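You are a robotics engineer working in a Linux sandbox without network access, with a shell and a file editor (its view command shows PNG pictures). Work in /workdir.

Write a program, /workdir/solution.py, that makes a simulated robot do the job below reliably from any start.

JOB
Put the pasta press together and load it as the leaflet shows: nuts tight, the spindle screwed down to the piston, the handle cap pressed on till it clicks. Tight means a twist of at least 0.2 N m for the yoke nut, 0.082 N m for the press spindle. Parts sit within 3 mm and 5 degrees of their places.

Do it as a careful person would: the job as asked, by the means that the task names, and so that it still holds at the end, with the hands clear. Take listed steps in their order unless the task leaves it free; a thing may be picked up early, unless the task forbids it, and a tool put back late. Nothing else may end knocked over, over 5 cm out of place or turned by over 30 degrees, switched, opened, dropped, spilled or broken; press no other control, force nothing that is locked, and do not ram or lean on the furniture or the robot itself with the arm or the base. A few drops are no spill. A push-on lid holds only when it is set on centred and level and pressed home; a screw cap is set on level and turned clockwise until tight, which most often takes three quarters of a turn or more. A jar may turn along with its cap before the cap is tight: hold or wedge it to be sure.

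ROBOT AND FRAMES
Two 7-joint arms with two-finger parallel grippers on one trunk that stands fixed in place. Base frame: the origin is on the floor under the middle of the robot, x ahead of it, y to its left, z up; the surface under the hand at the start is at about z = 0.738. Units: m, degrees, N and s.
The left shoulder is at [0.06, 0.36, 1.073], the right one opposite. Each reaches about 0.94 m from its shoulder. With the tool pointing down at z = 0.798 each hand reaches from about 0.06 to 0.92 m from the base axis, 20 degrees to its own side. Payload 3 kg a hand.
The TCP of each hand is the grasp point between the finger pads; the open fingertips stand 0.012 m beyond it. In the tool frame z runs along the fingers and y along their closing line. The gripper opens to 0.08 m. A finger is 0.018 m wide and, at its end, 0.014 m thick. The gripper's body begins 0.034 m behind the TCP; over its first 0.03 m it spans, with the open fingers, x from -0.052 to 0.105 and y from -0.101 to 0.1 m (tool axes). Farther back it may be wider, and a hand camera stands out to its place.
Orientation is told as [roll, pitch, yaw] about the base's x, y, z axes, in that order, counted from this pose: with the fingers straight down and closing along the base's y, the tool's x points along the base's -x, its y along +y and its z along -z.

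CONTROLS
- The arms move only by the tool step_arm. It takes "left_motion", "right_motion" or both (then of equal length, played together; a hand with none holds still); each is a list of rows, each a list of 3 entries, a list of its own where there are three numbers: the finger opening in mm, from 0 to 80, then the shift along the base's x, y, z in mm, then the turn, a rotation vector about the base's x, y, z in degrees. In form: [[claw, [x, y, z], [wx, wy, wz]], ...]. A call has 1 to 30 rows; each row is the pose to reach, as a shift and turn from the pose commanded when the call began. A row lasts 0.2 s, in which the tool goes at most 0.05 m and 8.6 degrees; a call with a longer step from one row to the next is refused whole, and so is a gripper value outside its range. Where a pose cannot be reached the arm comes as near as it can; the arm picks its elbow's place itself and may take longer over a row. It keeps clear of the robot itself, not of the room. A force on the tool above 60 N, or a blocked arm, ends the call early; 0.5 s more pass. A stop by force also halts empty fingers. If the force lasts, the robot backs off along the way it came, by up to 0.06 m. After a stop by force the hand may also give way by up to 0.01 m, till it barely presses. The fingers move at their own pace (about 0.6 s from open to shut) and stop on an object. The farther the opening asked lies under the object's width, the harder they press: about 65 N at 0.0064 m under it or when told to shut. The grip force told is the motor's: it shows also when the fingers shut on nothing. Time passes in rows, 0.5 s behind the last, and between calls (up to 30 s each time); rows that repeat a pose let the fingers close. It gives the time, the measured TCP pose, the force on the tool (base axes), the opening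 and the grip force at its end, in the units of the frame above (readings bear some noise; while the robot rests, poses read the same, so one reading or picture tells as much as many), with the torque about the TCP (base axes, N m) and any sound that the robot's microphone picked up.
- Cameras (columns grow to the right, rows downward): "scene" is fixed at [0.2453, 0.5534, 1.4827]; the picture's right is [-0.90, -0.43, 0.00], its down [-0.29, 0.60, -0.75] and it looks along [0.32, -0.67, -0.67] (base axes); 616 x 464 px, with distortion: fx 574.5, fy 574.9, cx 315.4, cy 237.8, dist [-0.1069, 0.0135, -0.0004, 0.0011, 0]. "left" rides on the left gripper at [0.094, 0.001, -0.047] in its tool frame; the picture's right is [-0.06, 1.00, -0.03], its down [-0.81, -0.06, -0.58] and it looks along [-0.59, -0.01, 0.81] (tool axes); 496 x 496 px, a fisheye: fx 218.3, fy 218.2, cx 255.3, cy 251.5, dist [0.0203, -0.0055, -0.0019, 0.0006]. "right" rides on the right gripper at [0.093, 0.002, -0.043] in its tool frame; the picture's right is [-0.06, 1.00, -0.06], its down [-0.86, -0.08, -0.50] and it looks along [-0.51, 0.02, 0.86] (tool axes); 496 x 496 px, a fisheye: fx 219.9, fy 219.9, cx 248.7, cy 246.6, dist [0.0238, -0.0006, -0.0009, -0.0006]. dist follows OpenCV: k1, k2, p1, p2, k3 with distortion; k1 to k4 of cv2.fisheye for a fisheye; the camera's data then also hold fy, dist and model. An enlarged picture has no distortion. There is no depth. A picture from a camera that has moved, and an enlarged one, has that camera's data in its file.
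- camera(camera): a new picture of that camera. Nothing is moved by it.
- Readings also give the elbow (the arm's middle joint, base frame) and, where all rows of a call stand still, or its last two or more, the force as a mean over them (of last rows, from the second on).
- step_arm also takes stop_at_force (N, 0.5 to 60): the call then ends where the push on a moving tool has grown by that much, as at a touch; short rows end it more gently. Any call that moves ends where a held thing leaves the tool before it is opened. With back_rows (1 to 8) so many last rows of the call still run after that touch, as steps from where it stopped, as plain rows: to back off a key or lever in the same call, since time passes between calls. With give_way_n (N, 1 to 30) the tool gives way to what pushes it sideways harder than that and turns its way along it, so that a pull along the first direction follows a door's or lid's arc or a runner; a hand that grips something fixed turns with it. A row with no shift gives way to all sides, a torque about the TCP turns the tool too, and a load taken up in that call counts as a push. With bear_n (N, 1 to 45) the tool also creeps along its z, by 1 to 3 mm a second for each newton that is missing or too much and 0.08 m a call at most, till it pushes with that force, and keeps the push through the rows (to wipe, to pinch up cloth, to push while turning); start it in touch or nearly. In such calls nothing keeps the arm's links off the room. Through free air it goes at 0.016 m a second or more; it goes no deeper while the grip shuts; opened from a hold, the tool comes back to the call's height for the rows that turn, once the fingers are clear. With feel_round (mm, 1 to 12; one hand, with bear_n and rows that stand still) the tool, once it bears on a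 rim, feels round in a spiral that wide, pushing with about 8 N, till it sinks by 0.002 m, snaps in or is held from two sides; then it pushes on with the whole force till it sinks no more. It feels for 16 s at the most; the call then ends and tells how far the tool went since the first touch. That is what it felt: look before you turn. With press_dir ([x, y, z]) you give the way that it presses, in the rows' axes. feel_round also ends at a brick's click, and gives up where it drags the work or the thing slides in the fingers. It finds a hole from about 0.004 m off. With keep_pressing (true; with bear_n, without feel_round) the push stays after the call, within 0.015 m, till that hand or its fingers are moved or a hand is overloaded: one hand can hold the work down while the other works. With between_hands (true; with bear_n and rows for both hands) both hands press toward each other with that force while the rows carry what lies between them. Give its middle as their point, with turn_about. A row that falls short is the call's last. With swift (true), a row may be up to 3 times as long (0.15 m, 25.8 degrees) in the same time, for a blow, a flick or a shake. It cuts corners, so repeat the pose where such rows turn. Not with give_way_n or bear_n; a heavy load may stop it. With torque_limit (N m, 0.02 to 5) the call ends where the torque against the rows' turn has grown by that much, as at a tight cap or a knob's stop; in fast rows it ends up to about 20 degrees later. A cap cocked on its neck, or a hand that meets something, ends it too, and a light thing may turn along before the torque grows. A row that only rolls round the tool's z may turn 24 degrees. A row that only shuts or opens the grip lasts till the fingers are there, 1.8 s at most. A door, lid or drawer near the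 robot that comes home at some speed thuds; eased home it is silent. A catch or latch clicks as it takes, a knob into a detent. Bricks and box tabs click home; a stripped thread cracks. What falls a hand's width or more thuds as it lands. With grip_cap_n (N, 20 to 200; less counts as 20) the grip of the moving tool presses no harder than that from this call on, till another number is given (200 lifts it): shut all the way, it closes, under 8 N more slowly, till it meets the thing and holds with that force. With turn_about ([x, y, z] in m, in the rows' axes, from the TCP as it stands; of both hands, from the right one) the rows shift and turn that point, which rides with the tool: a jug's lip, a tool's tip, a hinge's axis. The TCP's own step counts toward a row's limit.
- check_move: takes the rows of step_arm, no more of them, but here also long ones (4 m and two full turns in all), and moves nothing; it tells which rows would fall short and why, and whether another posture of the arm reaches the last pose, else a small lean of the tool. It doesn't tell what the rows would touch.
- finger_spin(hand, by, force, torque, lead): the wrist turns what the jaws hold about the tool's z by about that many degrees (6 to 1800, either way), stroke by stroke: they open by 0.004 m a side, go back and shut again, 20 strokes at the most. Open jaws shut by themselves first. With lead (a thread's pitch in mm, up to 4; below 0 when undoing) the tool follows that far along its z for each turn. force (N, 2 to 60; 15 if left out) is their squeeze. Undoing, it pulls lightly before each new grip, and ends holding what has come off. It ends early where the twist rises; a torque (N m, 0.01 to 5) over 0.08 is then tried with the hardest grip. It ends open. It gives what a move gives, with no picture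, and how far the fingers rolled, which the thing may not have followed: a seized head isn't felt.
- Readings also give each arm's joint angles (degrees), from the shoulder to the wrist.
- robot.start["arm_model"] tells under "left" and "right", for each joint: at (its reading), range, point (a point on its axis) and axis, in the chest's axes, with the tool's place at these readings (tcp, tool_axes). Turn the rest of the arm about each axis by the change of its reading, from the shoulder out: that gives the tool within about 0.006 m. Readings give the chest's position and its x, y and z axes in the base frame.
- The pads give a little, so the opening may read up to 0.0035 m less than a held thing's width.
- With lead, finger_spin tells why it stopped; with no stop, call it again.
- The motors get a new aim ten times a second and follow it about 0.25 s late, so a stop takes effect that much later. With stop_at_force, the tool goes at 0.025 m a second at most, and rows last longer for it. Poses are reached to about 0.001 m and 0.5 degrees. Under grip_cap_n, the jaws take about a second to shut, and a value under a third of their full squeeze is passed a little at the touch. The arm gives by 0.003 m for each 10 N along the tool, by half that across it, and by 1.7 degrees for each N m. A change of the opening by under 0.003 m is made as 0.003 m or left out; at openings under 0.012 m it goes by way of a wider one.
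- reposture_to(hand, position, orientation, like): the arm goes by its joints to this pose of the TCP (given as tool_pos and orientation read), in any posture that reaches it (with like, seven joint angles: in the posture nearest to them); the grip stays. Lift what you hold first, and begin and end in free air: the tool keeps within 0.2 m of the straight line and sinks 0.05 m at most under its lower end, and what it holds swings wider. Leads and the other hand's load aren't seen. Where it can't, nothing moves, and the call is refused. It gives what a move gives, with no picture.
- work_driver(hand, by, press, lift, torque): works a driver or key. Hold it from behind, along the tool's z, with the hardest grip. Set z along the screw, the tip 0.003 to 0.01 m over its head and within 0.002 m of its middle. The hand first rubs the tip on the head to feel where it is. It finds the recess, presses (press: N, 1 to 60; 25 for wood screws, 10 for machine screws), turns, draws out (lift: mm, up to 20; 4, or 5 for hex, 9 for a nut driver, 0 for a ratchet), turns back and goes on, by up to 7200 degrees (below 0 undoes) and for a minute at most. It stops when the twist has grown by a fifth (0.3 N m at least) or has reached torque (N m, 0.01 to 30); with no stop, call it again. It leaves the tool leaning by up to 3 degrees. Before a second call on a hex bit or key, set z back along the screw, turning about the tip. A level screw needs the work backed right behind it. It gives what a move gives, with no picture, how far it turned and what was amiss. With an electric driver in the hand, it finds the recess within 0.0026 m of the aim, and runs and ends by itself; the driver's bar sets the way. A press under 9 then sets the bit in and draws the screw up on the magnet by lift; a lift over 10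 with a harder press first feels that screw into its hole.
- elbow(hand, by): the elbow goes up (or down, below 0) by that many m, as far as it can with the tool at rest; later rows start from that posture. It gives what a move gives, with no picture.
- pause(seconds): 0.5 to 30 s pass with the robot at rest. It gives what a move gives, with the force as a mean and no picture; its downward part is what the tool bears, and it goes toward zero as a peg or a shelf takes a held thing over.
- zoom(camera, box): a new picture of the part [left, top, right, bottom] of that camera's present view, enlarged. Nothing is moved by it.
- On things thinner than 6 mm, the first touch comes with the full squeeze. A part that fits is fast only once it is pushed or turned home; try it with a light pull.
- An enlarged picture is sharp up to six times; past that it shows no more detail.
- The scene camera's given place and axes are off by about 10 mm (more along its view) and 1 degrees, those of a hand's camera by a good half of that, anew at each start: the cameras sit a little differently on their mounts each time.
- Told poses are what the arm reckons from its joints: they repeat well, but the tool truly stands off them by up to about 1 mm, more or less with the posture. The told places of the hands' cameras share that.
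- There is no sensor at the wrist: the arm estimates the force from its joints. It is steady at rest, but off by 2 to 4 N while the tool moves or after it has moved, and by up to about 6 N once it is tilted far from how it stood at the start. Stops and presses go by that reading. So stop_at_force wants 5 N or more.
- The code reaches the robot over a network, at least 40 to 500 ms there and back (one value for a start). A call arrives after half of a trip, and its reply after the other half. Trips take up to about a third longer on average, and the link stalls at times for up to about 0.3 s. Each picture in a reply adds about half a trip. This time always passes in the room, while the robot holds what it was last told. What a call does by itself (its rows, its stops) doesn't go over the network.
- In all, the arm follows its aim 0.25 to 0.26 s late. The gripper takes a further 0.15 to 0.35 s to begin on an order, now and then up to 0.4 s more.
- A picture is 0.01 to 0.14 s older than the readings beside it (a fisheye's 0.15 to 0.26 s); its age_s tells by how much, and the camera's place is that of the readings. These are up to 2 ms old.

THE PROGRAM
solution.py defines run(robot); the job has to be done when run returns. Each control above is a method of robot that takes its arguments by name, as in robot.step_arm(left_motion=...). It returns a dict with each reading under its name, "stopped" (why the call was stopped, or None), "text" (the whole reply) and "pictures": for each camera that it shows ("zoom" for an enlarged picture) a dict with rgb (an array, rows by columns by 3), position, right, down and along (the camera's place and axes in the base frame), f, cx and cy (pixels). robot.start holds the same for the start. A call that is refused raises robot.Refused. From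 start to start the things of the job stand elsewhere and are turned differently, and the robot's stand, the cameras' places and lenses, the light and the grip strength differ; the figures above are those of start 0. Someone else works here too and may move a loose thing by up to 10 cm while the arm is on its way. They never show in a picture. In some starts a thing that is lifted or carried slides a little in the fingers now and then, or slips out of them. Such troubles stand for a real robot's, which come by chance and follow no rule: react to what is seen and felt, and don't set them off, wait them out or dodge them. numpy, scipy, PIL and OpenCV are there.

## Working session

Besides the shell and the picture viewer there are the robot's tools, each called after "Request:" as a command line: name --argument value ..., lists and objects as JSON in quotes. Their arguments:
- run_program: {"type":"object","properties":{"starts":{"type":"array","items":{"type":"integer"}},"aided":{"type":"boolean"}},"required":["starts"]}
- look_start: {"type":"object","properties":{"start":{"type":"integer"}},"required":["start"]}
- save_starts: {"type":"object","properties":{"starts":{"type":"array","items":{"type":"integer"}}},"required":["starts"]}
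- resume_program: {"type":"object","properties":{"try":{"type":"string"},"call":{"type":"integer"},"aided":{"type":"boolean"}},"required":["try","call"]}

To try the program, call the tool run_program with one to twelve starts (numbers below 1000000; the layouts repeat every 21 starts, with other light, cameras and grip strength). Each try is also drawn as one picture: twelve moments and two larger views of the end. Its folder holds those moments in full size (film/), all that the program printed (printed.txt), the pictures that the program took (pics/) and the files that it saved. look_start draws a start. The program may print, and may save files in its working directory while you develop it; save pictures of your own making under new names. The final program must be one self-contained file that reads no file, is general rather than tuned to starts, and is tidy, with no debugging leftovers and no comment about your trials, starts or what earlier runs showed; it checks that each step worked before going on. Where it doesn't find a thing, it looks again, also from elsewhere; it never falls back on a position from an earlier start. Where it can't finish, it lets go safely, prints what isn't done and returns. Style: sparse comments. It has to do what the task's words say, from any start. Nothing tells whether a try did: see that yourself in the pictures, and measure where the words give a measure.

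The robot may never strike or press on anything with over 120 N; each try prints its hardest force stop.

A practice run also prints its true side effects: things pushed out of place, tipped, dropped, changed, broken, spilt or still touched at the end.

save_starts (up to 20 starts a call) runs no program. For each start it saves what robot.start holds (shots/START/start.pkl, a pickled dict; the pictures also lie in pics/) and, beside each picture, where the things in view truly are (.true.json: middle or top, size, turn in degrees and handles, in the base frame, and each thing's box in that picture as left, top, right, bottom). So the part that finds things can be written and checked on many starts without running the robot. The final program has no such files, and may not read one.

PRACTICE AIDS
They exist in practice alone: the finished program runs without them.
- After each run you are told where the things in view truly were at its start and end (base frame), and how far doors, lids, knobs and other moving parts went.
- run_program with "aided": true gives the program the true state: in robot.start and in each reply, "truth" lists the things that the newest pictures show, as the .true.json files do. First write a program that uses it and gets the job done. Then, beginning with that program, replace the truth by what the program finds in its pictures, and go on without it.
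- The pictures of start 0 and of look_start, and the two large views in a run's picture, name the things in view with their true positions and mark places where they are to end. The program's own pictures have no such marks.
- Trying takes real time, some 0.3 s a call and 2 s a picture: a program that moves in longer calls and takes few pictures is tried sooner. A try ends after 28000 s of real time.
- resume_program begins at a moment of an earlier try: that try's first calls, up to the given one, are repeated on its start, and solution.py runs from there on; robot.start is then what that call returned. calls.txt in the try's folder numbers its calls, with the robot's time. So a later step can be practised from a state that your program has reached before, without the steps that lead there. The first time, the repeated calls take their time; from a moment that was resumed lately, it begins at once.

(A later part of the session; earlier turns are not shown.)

```bash
cd /workdir && cat src/e_body.py src/f_plan.py
```

```text
# ---------------------------------------------------------------- reach and clearance

class Bench:
    """The table and all that is on it."""

    def __init__(self, table, stand, board, parts):
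        self.table, self.stand, self.board, self.parts = table, stand, board, parts
        self.grid = Grid((0.28, stand.pos[1] - 0.65), (1.12, stand.pos[1] + 0.65), 4 * MM)
        self.clutter = self.bare = None
        self.snags = []

    @property
    def things(self):
        return [self.stand, self.board, *self.parts]

    def without(self, *gone, added=()):
        bench = copy.copy(self)
        bench.parts = [p for p in self.parts if p not in gone] + list(added)
        return bench

    def leaflet(self, floor, heights, aside):
        """Heights of a card that leans at the back of the table, of which the pictures show only a band."""
        x, y = np.moveaxis(((floor - self.stand.pos) @ yawed(wrap(self.stand.yaw - 90, 180)))[..., :2], -1, 0)
        band = (heights > 20 * MM) & (x > (0.06 if aside else 0.12)) & (np.abs(y - aside) < 0.35)
        if band.sum() < 50:
            return np.full(heights.shape, -1.0)
        terms = np.column_stack([np.ones(band.sum()), y[band], heights[band]])
        plane = np.array([np.median(x[band] - 0.5 * heights[band]), 0, 0.5])
        for soft in (10 * MM, 3 * MM):
            plane = least_squares(lambda p: terms @ p - x[band], plane, loss='cauchy', f_scale=soft).x
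        on_plane = y[band][np.abs(terms @ plane - x[band]) < 5 * MM]
        log('LEAFLET', aside, band.sum(), len(on_plane), plane, np.percentile(on_plane, (99.5, 0.5)))  # dev
        if len(on_plane) < 120 or not 0.25 < plane[2] < 0.9:
            return np.full(heights.shape, -1.0)
        left, right = np.percentile(on_plane, (99.5, 0.5))
        return np.where((y < left + 0.02) & (y > right - 0.02), (x - plane[0] - plane[1] * y) / plane[2], -1)

    def map_clutter(self, heights):
        """Notes the bare table, and the distance from whatever is no part of the press."""
        floor = self.grid.points(self.table)
        leaflet = np.max([self.leaflet(floor, heights, aside) for aside in (-0.7, 0, 0.7)], axis=0)
        gap = np.min([thing.distance(floor) for thing in self.things], axis=0)
        shaded = (gap < 40 * MM) | (np.linalg.norm(floor - self.stand.pos, axis=-1) < 0.27)
        heights[(shaded & (heights < 45 * MM)) | (gap < 16 * MM) | (self.stand.distance(floor) < 40 * MM)] = 0
        bare = ndimage.binary_fill_holes(ndimage.binary_closing(heights == 0, iterations=12))
        self.bare = ndimage.binary_erosion(bare, iterations=8)
        heights[ndimage.distance_transform_edt(~bare) * self.grid.step > 0.06] = -1
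        heights = np.where(leaflet > -0.12, leaflet + 6 * MM, heights)
        heights[heights < 12 * MM] = -1
        self.clutter = ndimage.distance_transform_edt(np.minimum(heights, 0.29)[..., None] < np.arange(0, 0.4, 6 * MM),
                                                      sampling=(4 * MM, 4 * MM, 6 * MM)).astype(np.float32)

    def room(self, points, radii=0.0, beneath=True, enough=50 * MM):
        """How much room balls have."""
        level = np.clip(np.rint((points[..., 2] - self.table) / (6 * MM)).astype(int), 0, self.clutter.shape[2] - 1)
        radii = np.broadcast_to(radii, level.shape)
        room = np.minimum(self.clutter[(*self.grid.cell(points), level)] + 4 * MM - radii, enough)
        for thing in self.things:
            offset = np.maximum(points - thing.middle, (-9, -9, 0 if beneath else -9))
            near = np.einsum('...k,...k', offset, offset) < (1.1 * thing.reach + radii + room) ** 2
            if near.any():
                room[near] = np.minimum(room[near], thing.distance(points[near], beneath) - radii[near])
        return room


def balls(start, end, count, radius):
    return np.column_stack([np.linspace(start, end, count), np.full(count, radius)]) * MM


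ARM_SPAN = 0.7135
REST = np.array([0.33, 0.5, 1.15])
FINGER = np.array([(x, y, 8.5, 4.5) for x in (-5.5, 5.5) for y in (3.5, 10.5)]
                  + [(0, 7, 2, 9), (0, 7, -8, 9), (0, 14, -22, 13)]) * MM
PALM = np.vstack([balls((x, -91, -46), (x, 91, -46), 14, 14) for x in (-7, 7)]
                 + [balls((-41, y, -58), (-41, y, -82), 3, 14) for y in (-8, 8)]
                 + [balls((x, 45, -125), (x, 67, -122), 2, 24) for x in (-13, 13)]
                 + [balls((0, -80, -66), (0, 80, -66), 10, 26), balls((0, -77, -88), (0, 77, -88), 9, 30),
                    balls((30, 0, -103), (85, 0, -76), 7, 10), balls((0, 0, -128), (0, 0, -248), 6, 46)])
WRIST = np.vstack([balls((0, -9, 0), (0, 85, 0), 6, 54), balls((30, 0, 0), (58, 0, 0), 2, 54)])
FOREARM = np.vstack([balls((-40, 88, 0), (-140, 70, 0), 5, 44), balls((-175, 35, 0), (-215, 5, 0), 2, 62),
                     balls((-260, 0, 0), (-340, 0, 0), 3, 64)])


def hand_balls(arm, opening):
    """Balls that fill the hand, those of the fingers first."""
    finger = FINGER + (0, opening / 2, 0, 0)
    camera = arm.bracket[0] / MM - 14 * arm.bracket[1][:, 2]
    return np.vstack([finger, finger * (1, -1, 1, 1), PALM, balls(camera - (0, 9, 0), camera + (0, 9, 0), 2, 24)])


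def placed(ball_rows, origins, axes):
    return origins[..., None, :] + ball_rows[:, :3] @ np.swapaxes(axes, -1, -2)


def dot(a, b):
    return (a * b).sum(axis=-1, keepdims=True)


def arm_frames(arm, pos, axes):
    """The wrist's middle and the axes of wrist and forearm, elbow up, for stacks of tool poses."""
    pointing = axes[..., 2]
    flange = pos - 0.207 * pointing
    forearm = (flange - arm.shoulder) * [1, 1, 0]
    radial = np.cross(pointing, unit(np.cross(UP, forearm)))
    for _ in range(4):
        outward = unit(forearm - pointing * dot(forearm, pointing) + radial * np.maximum(0.35 - dot(forearm, radial), 0))
        wrist = flange - 0.088 * outward
        line_out = wrist - arm.shoulder
        span = np.linalg.norm(line_out, axis=-1, keepdims=True)
        bend = np.arccos(np.clip((span ** 2 + 0.3928 ** 2 - 0.3266 ** 2) / (2 * 0.3928 * span), -1, 1)) + 0.21
        forearm = unit(line_out) * np.cos(bend) - unit(np.cross(line_out, np.cross(UP, line_out))) * np.sin(bend)
    hinge = np.cross(outward, pointing)
    return wrist, *(np.stack([x, -arm.sign * hinge, np.cross(x, hinge)], axis=-1) for x in (outward, forearm))


def stretch(arm, pos, axes):
    return np.linalg.norm(arm_frames(arm, pos, axes)[0] - arm.shoulder, axis=-1)


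def within_reach(arm, pos, axes):
    """The position drawn in toward the shoulder as far as the arm's length asks."""
    inward = unit(at_height(arm.shoulder - pos, 0))
    for _ in range(4):
        pos = pos + inward * max(0.0, stretch(arm, pos, axes) - ARM_SPAN - 1.5 * MM)
    return pos


def wrist_angles(arm, pos, axes, frames=None):
    """How far the last joint is from the middle of its range, and about how far the forearm is twisted."""
    wrist, wrist_axes, forearm_axes = frames or arm_frames(arm, pos, axes)
    back = np.einsum('ni,nij->nj', -axes[:, :, 0], wrist_axes)
    normal = unit(np.cross(UP, wrist - arm.shoulder))
    aside, under = (dot(axes[:, :, 2], way)[:, 0] for way in (normal, np.cross(normal, forearm_axes[:, :, 0])))
    return (np.abs(wrap(45 - np.degrees(np.arctan2(back[:, 1], back[:, 0])))),
            np.degrees(np.arctan2(np.maximum(np.abs(aside) - 0.1, 0), np.maximum(under, 0) + 0.01)))


def underside(arm, axes):
    """How far the hand's lowest point, but for the fingers, lies under the TCP."""
    hand = hand_balls(arm, 0)[2 * len(FINGER):]
    return (hand[:, 3] - axes[..., 2, :] @ hand[:, :3].T).max(axis=-1)


def body_room(bench, arm, pos, axes, opening, sway=0.0):
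    """The room of each ball of hand, wrist and swaying forearm, for stacks of tool poses."""
    wrist, wrist_axes, forearm_axes = arm_frames(arm, pos, axes)
    bodies = ((hand_balls(arm, opening), pos, axes), (WRIST, wrist, wrist_axes), (FOREARM + (0, 0, 0, sway), wrist, forearm_axes))
    return bench.room(np.concatenate([placed(*body) for body in bodies], axis=1),
                      np.concatenate([body[0][:, 3] for body in bodies]))


def pose_costs(bench, arm, pos, axes, opening, rise):
    """How awkward each pose is, with the way up from it; infinite where it cannot be used."""
    wrist, wrist_axes, forearm_axes = arm_frames(arm, pos, axes)
    span = np.maximum(np.linalg.norm(wrist - arm.shoulder, axis=1), stretch(arm, pos + rise * UP, axes))
    roll, twisted = wrist_angles(arm, pos, axes, (wrist, wrist_axes, forearm_axes))
    flex = dot(wrist_axes[:, :, 0], forearm_axes[:, :, 0])[:, 0]
    costs = (50 * np.maximum(span - 0.67, 0) + np.maximum(roll - 110, 0) / 12 + roll / 300
             + 8 * np.maximum(0.3 - flex, 0) + np.maximum(twisted - 35, 0) / 10)
    for spot, closing in bench.snags:
        costs += 12 * (np.linalg.norm((pos - spot)[:, :2], axis=1) < 15 * MM) * (axes[:, :, 1] @ closing) ** 8
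    usable = ((span < ARM_SPAN) & (np.linalg.norm((wrist - arm.shoulder)[:, :2], axis=1) > 0.24) & (roll < 142) & (flex > -0.3)
              & (twisted < 78) & (np.minimum(pos[:, 2] - underside(arm, axes), wrist[:, 2] - 0.13) > bench.table + 3.5 * MM))
    tips = hand_balls(arm, opening)[:2 * len(FINGER)]
    usable &= (placed(tips, pos, axes)[..., 2] - tips[:, 3]).min(axis=1) > bench.table
    for point in (pos, wrist):
        usable &= np.linalg.norm((point - REST * (1, -arm.sign, 1))[:, :2], axis=1) > 0.31
    costs[~usable] = np.inf
    if usable.any():
        room = body_room(bench, arm, pos[usable], axes[usable], opening) / MM
        fingers, rest = (part.min(axis=1) for part in np.hsplit(room, [2 * len(FINGER)]))
        costs[usable] += np.where((fingers > 1) & (rest > 4), 12 / np.maximum(fingers + 2, 1) + 80 / np.maximum(rest, 1), np.inf)
    return costs


# ---------------------------------------------------------------- planning

# Per kind: the width between the jaws, and how far over the foot the fingertips end.
GRIPS = {'die': (48, 7), 'barrel': (50, 76), 'dough': (38, 50), 'piston': (41, 23.5), 'pillar': (18, 112),
         'yoke': (36, 3), 'nut': (30, 4), 'spindle': (28, 81), 'handle': (HUB, 3), 'cap': (22, 4)}
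# Per kind that can lie on its side: how far from the foot it is gripped then, and at what lean it drops upright.
SIDE_GRIPS = {'die': ([8], 35), 'barrel': ([84, 50], 0), 'dough': ([54, 35], 0), 'piston': ([23], 18), 'nut': ([8], 35),
              'pillar': ([104, 120, 85, 66, 47, 28, 12], 0), 'spindle': ([89, 62, 35], 0), 'cap': ([8], 25)}
# Per long kind that stands on edge: how far up its side and over its foot the fingertips begin to roll it over.
ROLLS = {'handle': (2, 14), 'yoke': (10, 33)}
# In the leaflet's order: what the part goes on to, where along the stand, the foot's height on entering, when let go
# and when home, and how much higher it may be let go.
Step = namedtuple('Step', 'kind guide x entry down home slack', defaults=[2.5])
STEPS = [Step('die', 'stand', 0, DECK, 74, 74),
         Step('barrel', 'stand', 0, 92, DECK, DECK),
         Step('dough', 'barrel', 0, 180, 135, 90, 10),
         Step('piston', 'barrel', 0, 180, 160.5, 160, 14),
         Step('pillar', 'rods', -ROD_X, ROD_TOP, 92, DECK, 30),
         Step('pillar', 'rods', ROD_X, ROD_TOP, 92, DECK, 30),
         Step('yoke', 'rods', 0, ROD_TOP, 212, 212),
         Step('nut', 'rods', -ROD_X, ROD_TOP, 238, 230.5, 3.5),
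         Step('nut', 'rods', ROD_X, ROD_TOP, 238, 230.5, 3.5),
         Step('spindle', 'yoke', 0, 238, 224, 198.5, 6),
         Step('handle', 'spindle', 0, 322, 296.5, 296.5),
         Step('cap', 'handle', 0, 322, 314, 312.5)]
SCREWED = ('nut', 'spindle')
AWKWARD, REGRIP = 25, 35
Route = namedtuple('Route', 'cost hold taken put')
NO_ROUTE = Route(np.inf, None, None, None)


def symmetric_axes(thing, step):
    """The thing's axes, turned by the angles that make no difference."""
    return thing.axes @ all_yaws(360 if thing.lying else 180 if thing.shape.long else step)


class Hold:
    """A way to hold a part: the tool tilted about its closing line, at a site along the part."""

    def __init__(self, arm, kind, scale, tilt=0, site=0):
        self.arm, self.kind, self.tilt, self.site = arm, kind, tilt, site
        width, tips = GRIPS[kind]
        self.width = (16 if kind == 'handle' and site else width) * scale
        self.opening = self.width + 16 * MM
        lean = np.radians(abs(tilt))
        self.point = np.array([site * scale, 0, tips * scale + (12 * np.cos(lean) + 9 * np.sin(lean)) * MM])
        self.axes = turn([0, tilt, 0]) @ FINGERS_DOWN
        if tips < 10 or kind == 'spindle':
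            self.point[:2] -= 7 * MM * self.axes[:2, 2]
        self.cost = abs(tilt) / 3 + bool(tilt) + (site / 25) ** 2

    def pose(self, foot, part_axes):
        return foot + part_axes @ self.point, part_axes @ self.axes

    def costs(self, bench, foot, choices, rise):
        return pose_costs(bench, self.arm, *self.pose(foot, choices), self.opening, rise)

    def choices(self, thing, step):
        return symmetric_axes(thing, step)

    def easiest(self, bench, thing, rise=40 * MM, step=5):
        """The least cost of holding the thing where it is, and its axes that go with that."""
        choices = self.choices(thing, step)
        costs = self.costs(bench, thing.pos, choices, rise)
        return costs.min(), choices[costs.argmin()]


class SideHold(Hold):
    """A way to hold a part that lies on its side: the tool tilted from its top end, the camera either way."""

    def __init__(self, arm, kind, scale, tilt, yaw, height):
        super().__init__(arm, kind, scale)
        self.width = 2 * scale * max(s.half[0] for s in SHAPES[kind].solids if abs(s.middle[2] - height) < s.half[2])
        self.opening = self.width + 14 * MM
        self.axes = turn([0, -tilt, 0]) @ yawed(yaw) @ FINGERS_DOWN
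        tips = np.abs(self.axes[0]) @ (9, 0, 12) * MM
        self.point = np.array([min(0, self.width / 2 - tips - 2.5 * MM), 0, height * scale])
        if self.width > 20 * MM:
            self.point -= 4 * MM * self.axes[:, 2]
        self.cost = abs(min(tilt, 180 - tilt) - 58) / 10 + 3 * (height != SIDE_GRIPS[kind][0][0])
        hand = hand_balls(arm, self.width)[2 * len(FINGER):]
        self.room = (Thing(kind, scale, np.zeros(3)).distance(placed(hand, self.point, self.axes), False) - hand[:, 3]).min()

    def choices(self, thing, step):
        return all_yaws(360 if thing.lying else step) @ thing.axes


@functools.cache
def side_holds(arms, kind, scale):
    ways = [SideHold(arm, kind, scale, tilt, yaw, height)
            for arm in arms for tilt in range(34, 147, 8) for yaw in (0, 180) for height in SIDE_GRIPS[kind][0]]
    return sorted((hold for hold in ways if hold.room > 0), key=lambda hold: hold.cost)


@functools.cache
def holds(arms, kind, scale, tilts=range(-40, 41, 5)):
    """The ways to hold a part that keep the hand off the table, the plainest first."""
    sites = {'yoke': (0, 45, -45), 'handle': (0, 45, -45, 68, -68)}
    ways = [Hold(arm, kind, scale, tilt, site) for arm in arms for tilt in tilts for site in sites.get(kind, [0])]
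    return sorted((h for h in ways if h.point[2] - underside(h.arm, h.axes) > 3.5 * MM), key=lambda h: h.cost)


@functools.cache
def upturned_holds(arms, kind, scale):
    ways = [copy.copy(hold) for hold in holds(arms, kind, scale)]
    for hold in ways:
        hold.point, hold.axes = at_height(hold.point, SHAPES[kind].height * scale - hold.point[2]), turn([180, 0, 0]) @ hold.axes
    return ways


@functools.cache
def rolling_holds(arms, kind, scale):
    """Where the shut fingers go to roll a part off its edge."""
    ways = [copy.copy(hold) for hold in holds(arms, kind, scale) if abs(hold.site) > (50 if kind == 'handle' else 0)]
    spin = turn([-90, 0, 0])
    for hold in ways:
        hold.point = spin @ (hold.point - GRIPS[kind][1] * scale * UP) + np.r_[0, ROLLS[kind]] * scale
        hold.axes, hold.opening, hold.cost = spin @ hold.axes, 0, abs(hold.tilt) / 3
    return ways


def ways_to_hold(arms, part):
    ways = rolling_holds if part.on_edge else side_holds if part.lying else upturned_holds if part.slant else holds
    return ways(arms, part.kind, part.scale)


def seated(stand, step, height):
    return Thing(step.kind, stand.scale, stand.world([step.x, 0, height]), stand.axes)


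def hover(step):
    """The height from which the camera sees past the held part to what it goes on to."""
    return step.entry + (30 if step.kind == 'yoke' else 12)


def mounting(bench, step):
    """A function that tells what it costs to mount a part with a given hold, and with which axes."""
    goal = seated(bench.stand, step, step.down)
    rise = (hover(step) - step.down) * goal.scale
    goals = [(0, goal)]
    if step.kind == 'handle':
        square = next(part for part in bench.parts if part.kind == 'spindle')
        goals = [(extra, goal.moved(goal.pos, yawed(extra) @ square.axes)) for extra in (0, 90)]

    @functools.cache
    def cost(hold):
        if hold.site or (hold.tilt and step.kind in SCREWED):
            return np.inf, None
        if step.kind not in SCREWED:
            ways = [(extra, *hold.easiest(bench, there, rise)) for extra, there in goals]
            return min(((extra + least, axes) for extra, least, axes in ways), key=first)
        choices = symmetric_axes(goal, 10)
        costs = hold.costs(bench, goal.pos, choices, rise)
        swept = np.max([np.roll(costs, k) for k in range(-6, 7)], axis=0)
        return swept.min(), choices[swept.argmin()]
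    return cost


def way_out(bench, part):
    """The shortest level shift that frees a part from under the stand, or None."""
    rim = part.rim
    if bench.stand.distance(rim).min() > 3 * MM or bench.stand.local(part.middle)[2] > DECK:
        return np.zeros(3)
    ways = all_yaws(30) @ yawed(part.yaw)[:, 0]
    least = min(3 * MM, bench.room(rim, beneath=False).min() - 0.5 * MM)
    for length in np.arange(5, 160, 5) * MM:
        ways = [w for w in ways if bench.room(rim + w * length, beneath=False).min() > least]
        for way in ways:
            if bench.stand.distance(rim + way * length).min() > 6 * MM:
                return way * length
    return None


def route(bench, ways, part, use=None, step=5):
    """The cheapest way to pick a part up and, without letting go, to use it."""
    best = NO_ROUTE
    for hold in ways if way_out(bench, part) is not None else ():
        if hold.cost < best.cost:
            cost, taken = hold.easiest(bench, part, step=step)
            if hold.cost + cost < best.cost:
                more, put = use(hold) if use else (0, None)
                best = min(best, Route(hold.cost + cost + more, hold, taken, put), key=first)
    return best


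def free_spots(bench, part):
    """Places on the bare table where the part could stand for a while, the handiest first."""
    middle = at_height((0.52, bench.stand.pos[1] / 2), bench.table)
    spots = Grid(middle - (0.14, 0.36, 0), middle + (0.16, 0.36, 0), 0.02).points(bench.table).reshape(-1, 3)
    ranked = []
    for yaw in range(0, 360 if part.lying else 180 if part.shape.long else 1, 30):
        model = part.tipped(np.zeros(3), yaw, part.slant)
        rim = spots[:, None] + model.rim[::2]
        room = bench.room(rim, enough=0.11).min(axis=1) * bench.bare[bench.grid.cell(rim)].all(axis=1)
        ranked += [(0.2 * apart(s, middle) - r, model.moved(s + model.pos)) for s, r in zip(spots, room) if r > 20 * MM]
    chosen = []
    for _, there in sorted(ranked, key=first):
        if all(apart(there.middle, c.middle) > 0.05 or abs(wrap(there.yaw - c.yaw)) > 40 for c in chosen):
            chosen.append(there)
            yield there


def picks_of(bench, ways, part):
    return sorted((way for hold in ways if (way := route(bench, [hold], part)).cost < np.inf), key=first)


def relay(bench, picks, spots, onward):
    """The cheapest route to one of the spots, with what it costs to go on from there, and that spot."""
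    best = (np.inf, NO_ROUTE, None)
    for rank, there in enumerate(itertools.islice(spots, 40) if picks else ()):
        if picks[0].cost + rank / 2 + 8 >= best[0]:
            break
        more = onward(there) + rank / 2
        for pick in picks:
            if pick.cost + more < best[0]:
                cost, put = pick.hold.easiest(bench, there)
                best = min(best, (pick.cost + cost + more, pick._replace(cost=pick.cost + cost + more, put=put), there), key=first)
    return best[1:]


def plan_righting(bench, arms, part, picks):
    """A route that stands a lying part up on a free spot, or first lays it down the right way round for that."""
    spots = [part.tipped(spot.pos, 0, SIDE_GRIPS[part.kind][1])
             for spot in itertools.islice(free_spots(bench, part.moved(part.pos, np.eye(3))), 12)]
    plan = relay(bench, picks, spots, lambda there: 0)
    if plan[0].cost < 45 or not spots:
        return plan
    stand_up = functools.cache(lambda hold: (min(hold.easiest(bench, spot, step=15)[0] for spot in spots), None))
    ways = [hold for hold in side_holds(arms, part.kind, part.scale) if hold.cost < 2 and hold.axes[2, 2] < 0]
    detour = relay(bench, picks, free_spots(bench, part), lambda there: 20 + route(bench, ways, there, stand_up).cost)
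    return min(plan, detour, key=lambda choice: choice[0].cost)


# A push on a part: at which site along it, in which direction against its axis, and how far.
Push = namedtuple('Push', 'site angle length')
Stroke = namedtuple('Stroke', 'cost start way axes')
LEANS = [np.zeros(3)] + [yawed(k) @ (angle, 0, 0) for angle in (4, 9, 16, 25) for k in range(0, 360, 45)]


def pushes_on(part):
    if not (part.shape.long or part.lying):
        return [Push(0, angle, length * MM) for length in (34, 14) for angle in range(0, 360, 20)]
    end = 62 if part.shape.long else round(0.4 * part.shape.height)
    return ([Push(0, angle, length * MM) for length in (34, 14) for angle in range(0, 360, 90)]
            + [Push(site, angle, 0.36 * end * MM) for site in (end, -end) for angle in (90, 270)])


def site_on(part, site):
    return part.middle + yawed(part.yaw)[:, 0] * site * part.scale


def pushed(part, push, share=1.0):
    """Where a push leaves the part; pushed off its middle, it swings about its other end."""
    way = yawed(part.yaw + push.angle) @ (push.length * share, 0, 0)
    if not push.site:
        return part.moved(part.pos + way)
    pivot = site_on(part, -push.site)
    spin = yawed(heading(part.middle + way / 2 - pivot) - heading(part.middle - pivot))
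    return part.moved(pivot + spin @ (part.pos - pivot), spin @ part.axes)


def first_touch(part, push, shaft, table):
    """Where the foot of a pillar with this axis is when it meets the part."""
    ahead, radius = yawed(part.yaw + push.angle)[:, 0], 9 * part.scale
    if part.lying and not part.on_edge:
        extent, height = part.shape.radius if push.angle % 180 else part.shape.height / 2, part.shape.radius
    else:
        across = part.shape.long and push.angle % 180
        extent = (8 if part.kind == 'handle' and push.site else GRIPS[part.kind][0] / 2) if across else part.shape.radius
        height = 2 * part.shape.solids[0].half[2]
    extent += max(0.0, shaft @ ahead / shaft[2]) * height
    foot = site_on(part, push.site) - ahead * (extent * part.scale + radius)
    return at_height(foot, table + 3.5 * MM + radius * np.hypot(*shaft[:2]))


def room_for(bench, part, push):
    """How much room a part has after a push; none if it meets something on the way."""
    room = bench.room(np.array([pushed(part, push, share).rim for share in (0, 0.3, 0.6, 0.9, 1.1)]), beneath=False).min(axis=1)
    clear = room[1:].min() >= min(5 * MM, room[0] - 0.2 * MM) and bench.bare[bench.grid.cell(pushed(part, push).middle)]
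    return max(room[-1], 5 * MM) * clear


def plan_stroke(bench, hold, part, push):
    """How a held pillar can make a push."""
    ahead = yawed(part.yaw + push.angle)[:, 0]
    way = ahead * push.length
    best = Stroke(30, None, way, None)
    room = room_for(bench, part, push)
    for lean in LEANS if room else ():
        lean = yawed(heading(ahead)) @ lean
        shaft = turn(lean) @ UP
        overhang = max(0.0, shaft @ ahead) * (1 if part.lying else part.shape.height / part.shape.radius)
        cost = np.linalg.norm(lean) / 3 + 20 * overhang + 0.02 / room
        if cost + 3 >= best.cost or (overhang > 0.1 and part.shape.height > 30 and not part.lying):
            continue
        start = first_touch(part, push, shaft, bench.table)
        feet = np.array([start - 5 * MM * ahead, start + way, start + way / 2])
        tight = bench.room(feet[:, None] + np.arange(0, 0.2, 0.008)[:, None] * shaft, 9 * part.scale, beneath=False).min() / MM
        choices = turn(lean) @ all_yaws(15)
        costs = np.full(len(choices), cost + 10 / tight if tight > 2 else np.inf)
        for foot in (feet[0], feet[1], feet[0] + 0.09 * shaft):
            left = costs < best.cost
            if left.any():
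                costs[left] += hold.costs(bench, foot, choices[left], 0) / 3
        for k in np.flatnonzero(costs < best.cost):
            pos, axes = hold.pose(start, choices[k])
            costs[k] += 6 * bench.stand.hides(pos + axes @ hold.arm.bracket[0], part.rim).mean()
        best = min(best, Stroke(costs.min(), start, way, choices[costs.argmin()]), key=first)
    return best if best.start is not None else best._replace(cost=np.inf)


def can_grip(bench, arms, part):
    choices = symmetric_axes(part, 15)
    for arm in arms:
        ways = [hold for hold in ways_to_hold(arms, part) if hold.arm is arm and hold.tilt % 10 == 0]
        pos, axes = (np.concatenate(stack) for stack in zip(*(hold.pose(part.pos, choices) for hold in ways)))
        costs = pose_costs(bench, arm, pos, axes, ways[0].opening, 40 * MM) + np.repeat([h.cost for h in ways], len(choices))
        if costs.min() < AWKWARD - 3:
            return way_out(bench, part) is not None
    return False


def hidden_by(stand, part):
    """How far (mm) a part has to go to come out beside the stand or from under it."""
    aside, ahead, _ = stand.local(part.middle)
    return max(0, min(160 - abs(aside), 50 - ahead if part.reach > 60 * MM else 160))


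def plan_raking(bench, arms, part, rakes, budget):
    """Holds of a pillar and pushes that bring a part to where it can be gripped; rakes tells what each hold costs."""
    order = itertools.count()
    queues, reached, tried = defaultdict(list), set(), Counter()

    def cell(thing, size):
        return *np.rint((thing.middle - part.middle)[:2] / (size * MM)), round(thing.yaw / (0.7 * size))

    def note(plans, here):
        for push in pushes_on(here):
            there = pushed(here, push)
            guess = min(plans.values(), key=first)[0] + 0.7 * hidden_by(bench.stand, there)
            if cell(there, 13) not in reached and room_for(bench, here, push):
                heapq.heappush(queues[cell(there, 40)], (guess, next(order), plans, here, push))

    note({hold: (cost, []) for hold, cost in rakes.items()}, part)
    while budget and any(queues.values()):
        region = min((r for r in queues if queues[r]), key=lambda r: queues[r][0][0] + 6 * tried[r])
        plans, here, push = heapq.heappop(queues[region])[2:]
        there = pushed(here, push)
        if cell(there, 13) in reached:
            continue
        budget -= 1
        tried[region] += 1
        least, cheapest = min(plans.values(), key=first)
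        onward = {}
        for hold, plan in plans.items():
            cost, strokes = min(plan, (least + REGRIP, cheapest), key=first)
            onward[hold] = (cost + 8 + plan_stroke(bench, hold, here, push).cost, strokes + [(hold, push)])
        least, cheapest = min(onward.values(), key=first)
        if least < np.inf:
            if can_grip(bench, arms, there):
                log('raking budget left', budget, least)  # dev
                return cheapest
            reached.add(cell(there, 13))
            note(onward, there)
    return None


def raking_works(bench, arms, part, plan):
    for hold, push in plan:
        if plan_stroke(bench, hold, part, push).cost == np.inf:
            return False
        part = pushed(part, push)
    return can_grip(bench, arms, part)


def hindrances(bench, arms, part, plan, movable):
    """Those of the movable parts that have to go before a part can be raked out and gripped."""
    gone = list(movable)
    for other in sorted(movable, key=lambda o: -apart(o.pos, part.pos)):
        rest = [o for o in gone if o is not other]
        if raking_works(bench.without(*rest), arms, part, plan):
            gone = rest
    return gone
```

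```bash
cd /workdir && cat src/g_work.py
```

```text
# ---------------------------------------------------------------- looking, picking and carrying

# For the left hand: place against the stand, yaw and lean.
SURVEY = [(-0.20, 0.27, 0, (0, 0)), (-0.08, 0.44, 10, (0, -15)), (0.0, 0.36, 35, (0, -10)), (-0.02, 0.30, -100, (15, 0)),
          (0.03, 0.25, -175, (0, 0)), (0.03, 0.06, -170, (0, 0)), (-0.10, 0.10, -90, (25, 0)), (-0.16, 0.10, -90, (-22, 0)),
          (-0.15, 0.05, 0, (0, 25)), (-0.20, 0.12, 0, (0, -15)), (-0.12, 0.10, 70, (0, 0))]
# How a load may have slid (mm) or swung (degrees) between the pads.
SLIPS = [(drop, 0) for drop in (0, 6, 12, 18, -6)] + [(0, angle) for angle in (7, -7, 14, -14, 22, -22)]
TOUCH, SNAG = 7, 18


class Worker:
    """Both arms at the bench: surveys it, and picks up, carries and sets down parts."""

    def __init__(self, robot):
        self.readings = dict(robot.start, sounds='')
        self.arms = tuple(Arm(robot, self.readings, side) for side in ('left', 'right'))
        self.bench = None
        self.surveyed, self.mounted, self.astray, self.touches = [], [], [], []
        self.load = self.hold = self.grip = self.width = None

    def loose(self, kind=None):
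        return [p for p in self.bench.parts if p not in self.mounted and kind in (None, p.kind)]

    def others(self, *without):
        """What can hide a thing from the camera."""
        things = self.bench.without(self.load, *without).things
        return [t for t in things if t not in without] + ([self.carried()] if self.load and self.load not in without else [])

    def park(self, arm):
        rest = REST * (1, arm.sign, 1)
        if np.linalg.norm(arm.pos - rest) > 0.02:
            self.arm = arm
            self.travel(rest, attitude(0))

    def work_with(self, arm):
        for other in self.arms:
            if other is not arm:
                self.park(other)
        self.arm = arm

    def room_along(self, rows, sway=0.0):
        bench = self.bench.without(self.load)
        room = body_room(bench, self.arm, *stacked(rows), max(self.arm.claw, self.arm.read('opening')), sway).min()
        if self.load:
            room = min(room, bench.room(np.array([self.load_rim(row) for row in rows])).min())
        return room

    def hanging(self, axes):
        """How far hand and load reach under the TCP."""
        load = -self.load_rim((np.zeros(3), axes))[:, 2].min() if self.load else 0
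        return max(underside(self.arm, axes), 12 * MM, load)

    def way_to(self, pos, axes, start=None):
        """Rows within the arm's reach, at a pace that suits the load and keeping it upright where the wrist can."""
        arm = self.arm
        stride = (45 if not self.load else 15 if self.load.kind == 'dough' else 35) * MM
        for upright in (bool(self.load), False):
            rows = arm.path((arm.pos if start is None else start, arm.axes), (pos, axes), stride, upright)
            rows = [(within_reach(arm, p, a), a) for p, a in rows]
            if not upright or wrist_angles(arm, *stacked(rows))[1].max() < 70:
                return rows

    def cross(self, pos, axes):
        """Goes up, and across to over a pose at a height where nothing is in the way."""
        arm = self.arm
        height = max(arm.pos[2], pos[2])
        if self.bench:
            floor = self.bench.table + max(self.hanging(a) for _, a in self.way_to(pos, axes))
            height = max(height, floor + (0.02 if apart(arm.pos, pos) < 0.07 else 0.06 if self.load else 0.15))
        sway = min(40, np.linalg.norm(turn_of(axes @ arm.axes.T))) * MM
        while True:
            across = self.way_to(at_height(pos, height), axes, at_height(arm.pos, height))
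            if not self.bench or height > floor + 0.38 or self.room_along(across, sway) > 22 * MM:
                break
            height += 0.02
        self.glide(self.way_to(at_height(arm.pos, height), arm.axes))
        steep = min(-a[2, 2] for _, a in across) < 0.88
        for stop in across[8:-3:7] * bool(steep) + across[-1:]:
            rows = self.way_to(*stop)
            self.glide(rows + rows[-1:])
            if self.bench:
                arm.raise_elbow()

    def travel(self, pos, axes, claw=None):
        try:
            self.cross(pos, axes)
            if claw is not None:
                self.arm.claw = claw
            self.glide(self.way_to(pos, axes))
        except Blocked:
            if self.bench:
                self.bench.snags.append((pos, axes[:, 1]))
            raise

    def follow(self, rows, **options):
        """Runs rows, and tells whether they were stopped; a lightly held load may be told lost when it is not."""
        arm = self.arm
        for _ in range(5):
            stopped = arm.follow(rows, **options)
            if 'left the tool' not in str(stopped):
                return bool(stopped)
            if self.load and not self.holding():
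                break
            rows = rows[np.argmin([np.linalg.norm(p - arm.pos) + 0.1 * np.linalg.norm(a - arm.axes) for p, a in rows]):]
        raise Trouble('a part slipped out of the fingers')

    def glide(self, rows):
        """Follows rows that should touch nothing, warily where the room is tight."""
        wary = {'stop_at_force': SNAG} if self.bench and self.room_along(rows) < 9 * MM else {}
        if self.follow(rows, **wary):
            raise Blocked(f'the {self.arm.side} arm was stopped on its way')

    def feel(self, rows, force=TOUCH):
        """Follows rows until a touch, and tells whether there was one."""
        return self.follow(rows + rows[-1:] * 2, stop_at_force=force, free=False)

    def rise(self, height):
        """Goes straight up, stepping aside from whatever catches."""
        arm, top = self.arm, self.arm.pos[2] + height
        for _ in range(6):
            goal = within_reach(arm, at_height(arm.pos, top), arm.axes)
            if not self.feel(arm.path((arm.pos, arm.axes), (goal, arm.axes), 5 * MM), SNAG):
                return
            force = arm.read('contact_force')
            aside = np.hypot(*force[:2]) < 5 and not self.load
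            arm.nudge(0.2 * MM * force + aside * 5 * MM * unit(at_height(arm.pos - self.bench.stand.pos, 0)))
        raise Trouble(f'the {arm.side} hand is caught')

    # Looking

    def look_down(self, pos, axes):
        while self.bench and self.room_along([(within_reach(self.arm, pos, axes), axes)]) < 30 * MM:
            pos = pos + 0.02 * UP
        self.travel(pos, axes)
        if not self.load and self.arm.claw < 80 * MM:
            self.arm.set_claw(80 * MM)

    def tour(self, arm, centre):
        self.work_with(arm)
        views = []
        for ahead, aside, yaw, lean in SURVEY:
            axes = attitude(arm.sign * yaw, (arm.sign * lean[0], lean[1], 0))
            self.look_down(centre + [ahead, arm.sign * aside, 0.345], axes)
            views.append(arm.overview())
        return views

    def circle(self, centre, middle, radius):
        """Pictures of a ball from all round a place on the table."""
        if not self.load:
            self.work_with(min(self.arms, key=lambda arm: apart(arm.shoulder, centre) - 0.05 * (arm is self.arm)))
        views = []
        for yaw in self.arm.sign * np.array([60, -15, -95, -170]) + heading(centre - self.arm.shoulder):
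            axes = attitude(yaw)
            self.look_down(centre + 0.02 * axes[:, 0] + 0.29 * UP, axes)
            views.append(self.arm.zoom(middle, radius))
        return views

    def peer(self, middle, radius):
        """Pictures of a ball that look in under the stand from its front."""
        views = []
        for aside, yaw in ((-20, -55), (0, 40), (20, 55)):
            ahead = wrap(self.bench.stand.yaw - 90, 180) + aside
            axes = attitude(ahead + yaw - aside)
            self.look_down(at_height(middle, self.bench.table + 0.19) - 0.3 * yawed(ahead)[:, 0] - 0.094 * axes[:, 0], axes)
            views.append(self.arm.zoom(middle, radius))
        return views

    def survey(self):
        centre = spot_stand([arm.lens for arm in self.arms], 0.738)
        views, heights = [], []
        for arm in self.arms:
            own = self.tour(arm, centre)
            arm.mount, height = calibrate(own, centre[2])
            views += own
            heights.append(height)
        table = np.mean(heights)
        stand = find_stand(views, centre, table)
        if stand.score < 0.2:
            raise Trouble('the stand is nowhere to be seen')
        kinds = [step.kind for step in STEPS]
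        for ahead, aside in ((0.08, 0), (0.05, 0.25), (0.05, -0.25), (-0.2, -0.2), (-0.2, 0.2), (None, None)):
            parts = find_parts(kinds, views, around(stand), table, [stand])
            if len(parts) == len(kinds):
                break
            if ahead is None:
                raise Trouble('some parts are nowhere to be seen')
            views += self.circle(stand.pos + (ahead, aside, 0.04), stand.pos + (ahead, aside, 0.07), 0.19)
        board = find_board(views, table, [stand] + [part for part in parts if part.kind in ON_BOARD])
        self.bench, self.surveyed = Bench(table, stand, board, parts), views
        self.bench.map_clutter(relief(views, self.bench.grid, table))
        log('SURVEY', table * 1e3, stand.pos * 1e3, stand.scale * 1e5, stand.score, [(t.kind, round(float(t.score), 2)) for t in parts])  # dev

    def sight(self, part, reach=6):
        """Corrects a part's place by a fresh picture, and tells whether it is there: None if it is hidden."""
        view, (pos, axes) = self.arm.zoom(part.middle, part.reach + (14 + reach) * MM), self.arm.measured()
        others = self.others(part) + [Thing('finger', MM, pos + k * axes[:, 1] * self.arm.read('opening') / 2, axes @ yawed(90 * k))
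                                      for k in (1, -1)]
        seen = fit(part, [view], level_ways(part), reach, others)
        log('sight', part.kind, (seen.pos - part.pos)[:2] / MM, wrap(seen.yaw - part.yaw), seen.score, part.share_shown(view, others))  # dev
        if min(thing.share_shown(view, others) for thing in (part, seen)) < 0.3:
            return None
        if seen.score < min(0.55 + 0.05 * apart(seen.pos, part.pos) / MM, 0.85) * LOOKS[part.kind].fit:
            return False
        part.pos, part.axes = seen.pos, seen.axes
        return True

    def take_stock(self, views, grid):
        """Notes where the views show the loose parts now, and looks closely at what may be a missing one."""
        loose = [part for part in self.loose() if part is not self.load and (part in self.astray or part.upright)]
        found = find_parts([part.kind for part in loose], views, grid, self.bench.table, [self.bench.stand] + self.mounted)
        pairs = [(apart(part.pos, seen.pos), part, seen) for part in loose for seen in found if seen.kind == part.kind]
        matched = {}
        for distance, part, seen in sorted(pairs, key=lambda pair: 0.02 if pair[1] in self.astray else pair[0]):
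            if part not in matched and seen not in matched.values() and (distance < 0.004 or seen.score > 0.7):
                log('stock', part.kind, (seen.pos - part.pos) / MM, seen.score)  # dev
                matched[part] = seen
                part.pos, part.axes = seen.pos, seen.axes
        for part in list(self.astray):
            sights = new_sights(part, views, self.surveyed, grid, self.bench.without(self.load, *self.astray))
            if any(self.examine(part, thing, spot) for thing, spot in [(part, part.pos)] * (part in matched) + sights):
                self.astray.remove(part)

    def examine(self, part, thing, spot):
        """Looks at a thing on a spot from all round; if it is the part, notes how it rests."""
        views = self.circle(spot, thing.middle, thing.reach + 25 * MM)
        if sum(thing.share_shown(view, [self.bench.stand]) for view in views) < 1.8:
            views += self.peer(thing.middle, thing.reach + 25 * MM)
        seen = resting_pose(thing, spot, views, self.bench.without(part, *self.astray))
        log('FOUND', part.kind, seen.slant, seen.middle * 1e3, seen.yaw, thing.score, seen.score)  # dev
        if seen.score < (0.45 if seen.lying else 0.55):
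            return False
        part.pos, part.axes = seen.pos, seen.axes
        return True

    def search(self):
        """Looks for the parts that are not where they were: close by, then all over the bench."""
        for part in list(self.astray):
            centre = at_height(part.middle, self.bench.table)
            views = self.circle(centre, centre + 0.03 * UP, 0.19)
            self.take_stock(views, Grid(centre - 0.22, centre + 0.22, 1.5 * MM))
            for arm in self.arms:
                if part in self.astray and not self.load:
                    views += self.tour(arm, self.bench.stand.pos)
                    self.take_stock(views, around(self.bench.stand))
        if self.astray:
            raise Lost(f'the {self.astray[0].kind} is nowhere to be seen')

    def confirm(self, part):
        if not self.examine(part, part, at_height(part.middle, self.bench.table)):
            self.miss(part)

    def miss(self, part):
        self.astray.append(part)
        raise Trouble(f'the {part.kind} is not where it was')

    # Holding

    def carried(self, pose=None):
        pos, axes = pose or self.arm.measured()
        axes = axes @ self.grip.axes.T
        return self.load.moved(pos - axes @ self.grip.point, axes)

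    def load_rim(self, pose):
        """Points round the load, which sags when it is held off its middle."""
        rim = self.carried(pose).rim
        return rim - UP * np.linalg.norm(rim - pose[0], axis=1, keepdims=True) * 0.2 * bool(self.hold.site)

    def note_grip(self, seen):
        """Notes how the load truly sits in the hand; hold stays as it was planned."""
        pos, axes = self.arm.measured()
        self.grip = copy.copy(self.hold)
        self.grip.point, self.grip.axes = (pos - seen.pos) @ seen.axes, seen.axes.T @ axes

    def rows_through(self, part_axes, *legs):
        """Rows that take the load's foot through places, each with its stride in mm."""
        rows = [(self.arm.pos, self.arm.axes)]
        for foot, stride in legs:
            rows += self.arm.path(rows[-1], self.grip.pose(foot, part_axes), stride * MM)
        return rows[1:]

    def take_hold(self, part, way):
        hold, arm = way.hold, way.hold.arm
        log('PICK', part.kind, way.cost, arm.side, hold.tilt, hold.site, part.pos * 1e3)  # dev
        self.work_with(arm)
        part.axes = way.taken
        pos, axes = hold.pose(part.pos, part.axes)
        above = UP * (part.rim[:, 2].max() - pos[2] + 35 * MM)
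        roomy = body_room(self.bench, arm, (pos + above)[None], axes[None], 80 * MM).min() > 9 * MM
        self.travel(pos + above, axes, 80 * MM if roomy else hold.opening)
        if self.sight(part, 6 if part.upright else 3) is False and part.upright:
            self.miss(part)
        pos, axes = hold.pose(part.pos, part.axes)
        arm.claw = hold.opening
        arm.move(within_reach(arm, pos + above, axes), axes, rest=3)
        touched = self.feel(arm.path((arm.pos, arm.axes), (pos, axes), 5 * MM), 10)
        doubt = 0 if part.upright else 3 * MM
        if not touched or arm.pos[2] < pos[2] + 2 * MM + doubt:
            arm.grasp(hold.width, soft=part.kind == 'dough')
        log('opening', arm.read('opening') / MM, hold.width / MM)  # dev
        self.width = arm.read('opening')
        if not (hold.width - 5 * MM if part.upright or part.slant else 6 * MM) < self.width < hold.width + 2.5 * MM + doubt:
            arm.set_claw(hold.opening, rows=3)
            self.bench.snags.append((pos, axes[:, 1]))
            self.miss(part)
        self.load, self.hold, self.touches = part, hold, [doubt]
        pos, axes = arm.measured()
        self.note_grip(part.moved(part.pos + axes[:, 1] * ((pos - part.pos) @ axes[:, 1])))

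    def pick_up(self, part, way):
        self.take_hold(part, way)
        arm, out = self.arm, way_out(self.bench.without(part), part)
        if out is not None and out.any():
            self.rise(3 * MM)
            self.glide(arm.path((arm.pos, arm.axes), (arm.pos + out, arm.axes), 5 * MM))
        self.rise(50 * MM)
        if part.kind == 'dough' or self.has_shifted():
            self.inspect_load()

    def holding(self):
        arm = self.arm
        return (arm.read('grip_force') > 1 or arm.squeeze() > 0.45) and arm.read('opening') > 2.5 * MM

    def has_shifted(self, angle=8):
        """Whether the load has turned in the fingers, or slid to another of its widths."""
        return (np.linalg.norm(turn_of(self.grip.axes.T @ self.hold.axes)) > angle
                or abs(self.arm.read('opening') - self.width) > 5 * MM)

    def inspect_load(self):
        """Measures how the load sits in the fingers."""
        self.arm.come_to_rest()
        if not self.holding():
            raise Trouble('a part slipped out of the fingers')
        pos, axes = self.arm.measured()
        guess = self.carried()
        shape, side = guess.shape, axes[:, 1]
        spots = [(x, 0, 12) for x in (-55, 0, 55)] if shape.long else [(0, 0, z) for z in {10, max(10, shape.height - 20)}]
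        ways = [shift(UP, 1.5), swing(side, 0.6 * max(shape.height, shape.radius) + 20, 1.5)]
        if guess.kind == 'dough':
            views, enough = [self.arm.zoom(guess.middle, guess.reach + 10 * MM)], 0.85
        else:
            views, enough = [self.arm.zoom(guess.world(spot), (shape.breadth + 18) * guess.scale) for spot in spots], 0.55
            ways += [shift(unit(np.cross(side, UP)), 3), shift(side, 1)]
        fits = []
        for drop, angle in SLIPS:
            spin = turn(side * angle)
            slipped = guess.moved(pos + spin @ (guess.pos - pos) - drop * MM * UP, spin @ guess.axes)
            fits.append(fit(slipped, views, ways, 4, self.others(self.load), pos))
        seen = max(fits, key=lambda thing: thing.score + 0.03 * (thing is fits[0]))
        log('in hand', guess.kind, (seen.pos - guess.pos) @ axes / MM, (turn_of(seen.axes @ guess.axes.T) @ axes)[1], seen.score, fits.index(seen))  # dev
        if seen.score > enough * LOOKS[guess.kind].fit:
            self.note_grip(seen)

    def hand_over(self):
        """Passes an upturned load to the other hand, which takes it by its top."""
        giver, part = self.arm, self.load
        taker = next(arm for arm in self.arms if arm is not giver)
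        hold = Hold(taker, part.kind, part.scale)
        place, axes = np.array([0.46, 0, self.bench.table + 0.3]), attitude(70 * giver.sign, (-90 * giver.sign, 0, 0))
        self.travel(place, axes)
        self.inspect_load()
        held = self.carried()
        spin = 0 if part.shape.long else heading(held.axes.T @ giver.axes[:, 1])
        pos, axes = max((hold.pose(held.pos, held.axes @ yawed(spin + k)) for k in (0, 180)), key=lambda pose: pose[1][:, 0] @ (-1, 0, 1))
        self.arm, self.load, taker.claw = taker, None, hold.opening
        try:
            self.travel(pos - 60 * MM * axes[:, 2], axes)
            self.feel(taker.path((taker.pos, taker.axes), (pos, axes), 5 * MM), 10)
            taken = abs(taker.set_claw(0, rows=5) - hold.width) < 5 * MM
            free = giver if taken else taker
            free.set_claw(hold.opening, rows=3)
            free.move(free.pos - 0.1 * free.axes[:, 2], stride=15 * MM)
            self.park(free)
        finally:
            self.arm, self.load = giver, part
        if taken:
            self.arm, self.hold = taker, hold
            self.note_grip(held)
            part.axes = np.eye(3)

    def let_go(self):
        there = self.carried()
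        part, self.load = self.load, None
        part.pos, part.axes = there.pos, there.axes if there.slant else yawed(there.yaw)
        self.arm.set_claw(self.hold.opening, rows=4)
        self.rise(max(25 * MM, part.rim[:, 2].max() - self.arm.pos[2] + 30 * MM))

    def has_landed(self, there, axes):
        """Whether the load touched as high as it was picked up or touched before, or else is seen to have slid."""
        excess = (self.arm.measured()[0] - self.hold.pose(there.pos, axes)[0])[2]
        if any(excess < earlier + 4 * MM for earlier in self.touches):
            return True
        self.touches.append(excess)
        self.inspect_load()
        return self.carried().pos[2] < there.pos[2] + 4 * MM

    def set_down(self, there, axes):
        part = self.load
        log('SET DOWN', part.kind, there.pos * 1e3)  # dev
        self.travel(*self.grip.pose(there.pos + 45 * MM * UP, axes))
        if not self.hold.site:
            self.inspect_load()
        overshoot = (0.7 if part.kind == 'dough' else 8) * MM
        touched = self.feel(self.rows_through(axes, (there.pos + 4 * MM * UP, 4), (there.pos - overshoot * UP, 1)))
        as_foreseen = touched and abs(self.carried().pos[2] - there.pos[2]) < 2 * MM
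        log('foot', (self.carried().pos - there.pos) / MM)  # dev
        if not (as_foreseen or self.has_landed(there, axes)):
            self.bench.bare[self.bench.grid.cell(there.rim)] = False
            raise Trouble(f'the {part.kind} could not be set down')
        self.let_go()
        part.pos[2] = there.pos[2] if part.slant else self.bench.table
        if self.sight(part, reach=9) is False:
            self.miss(part)
```

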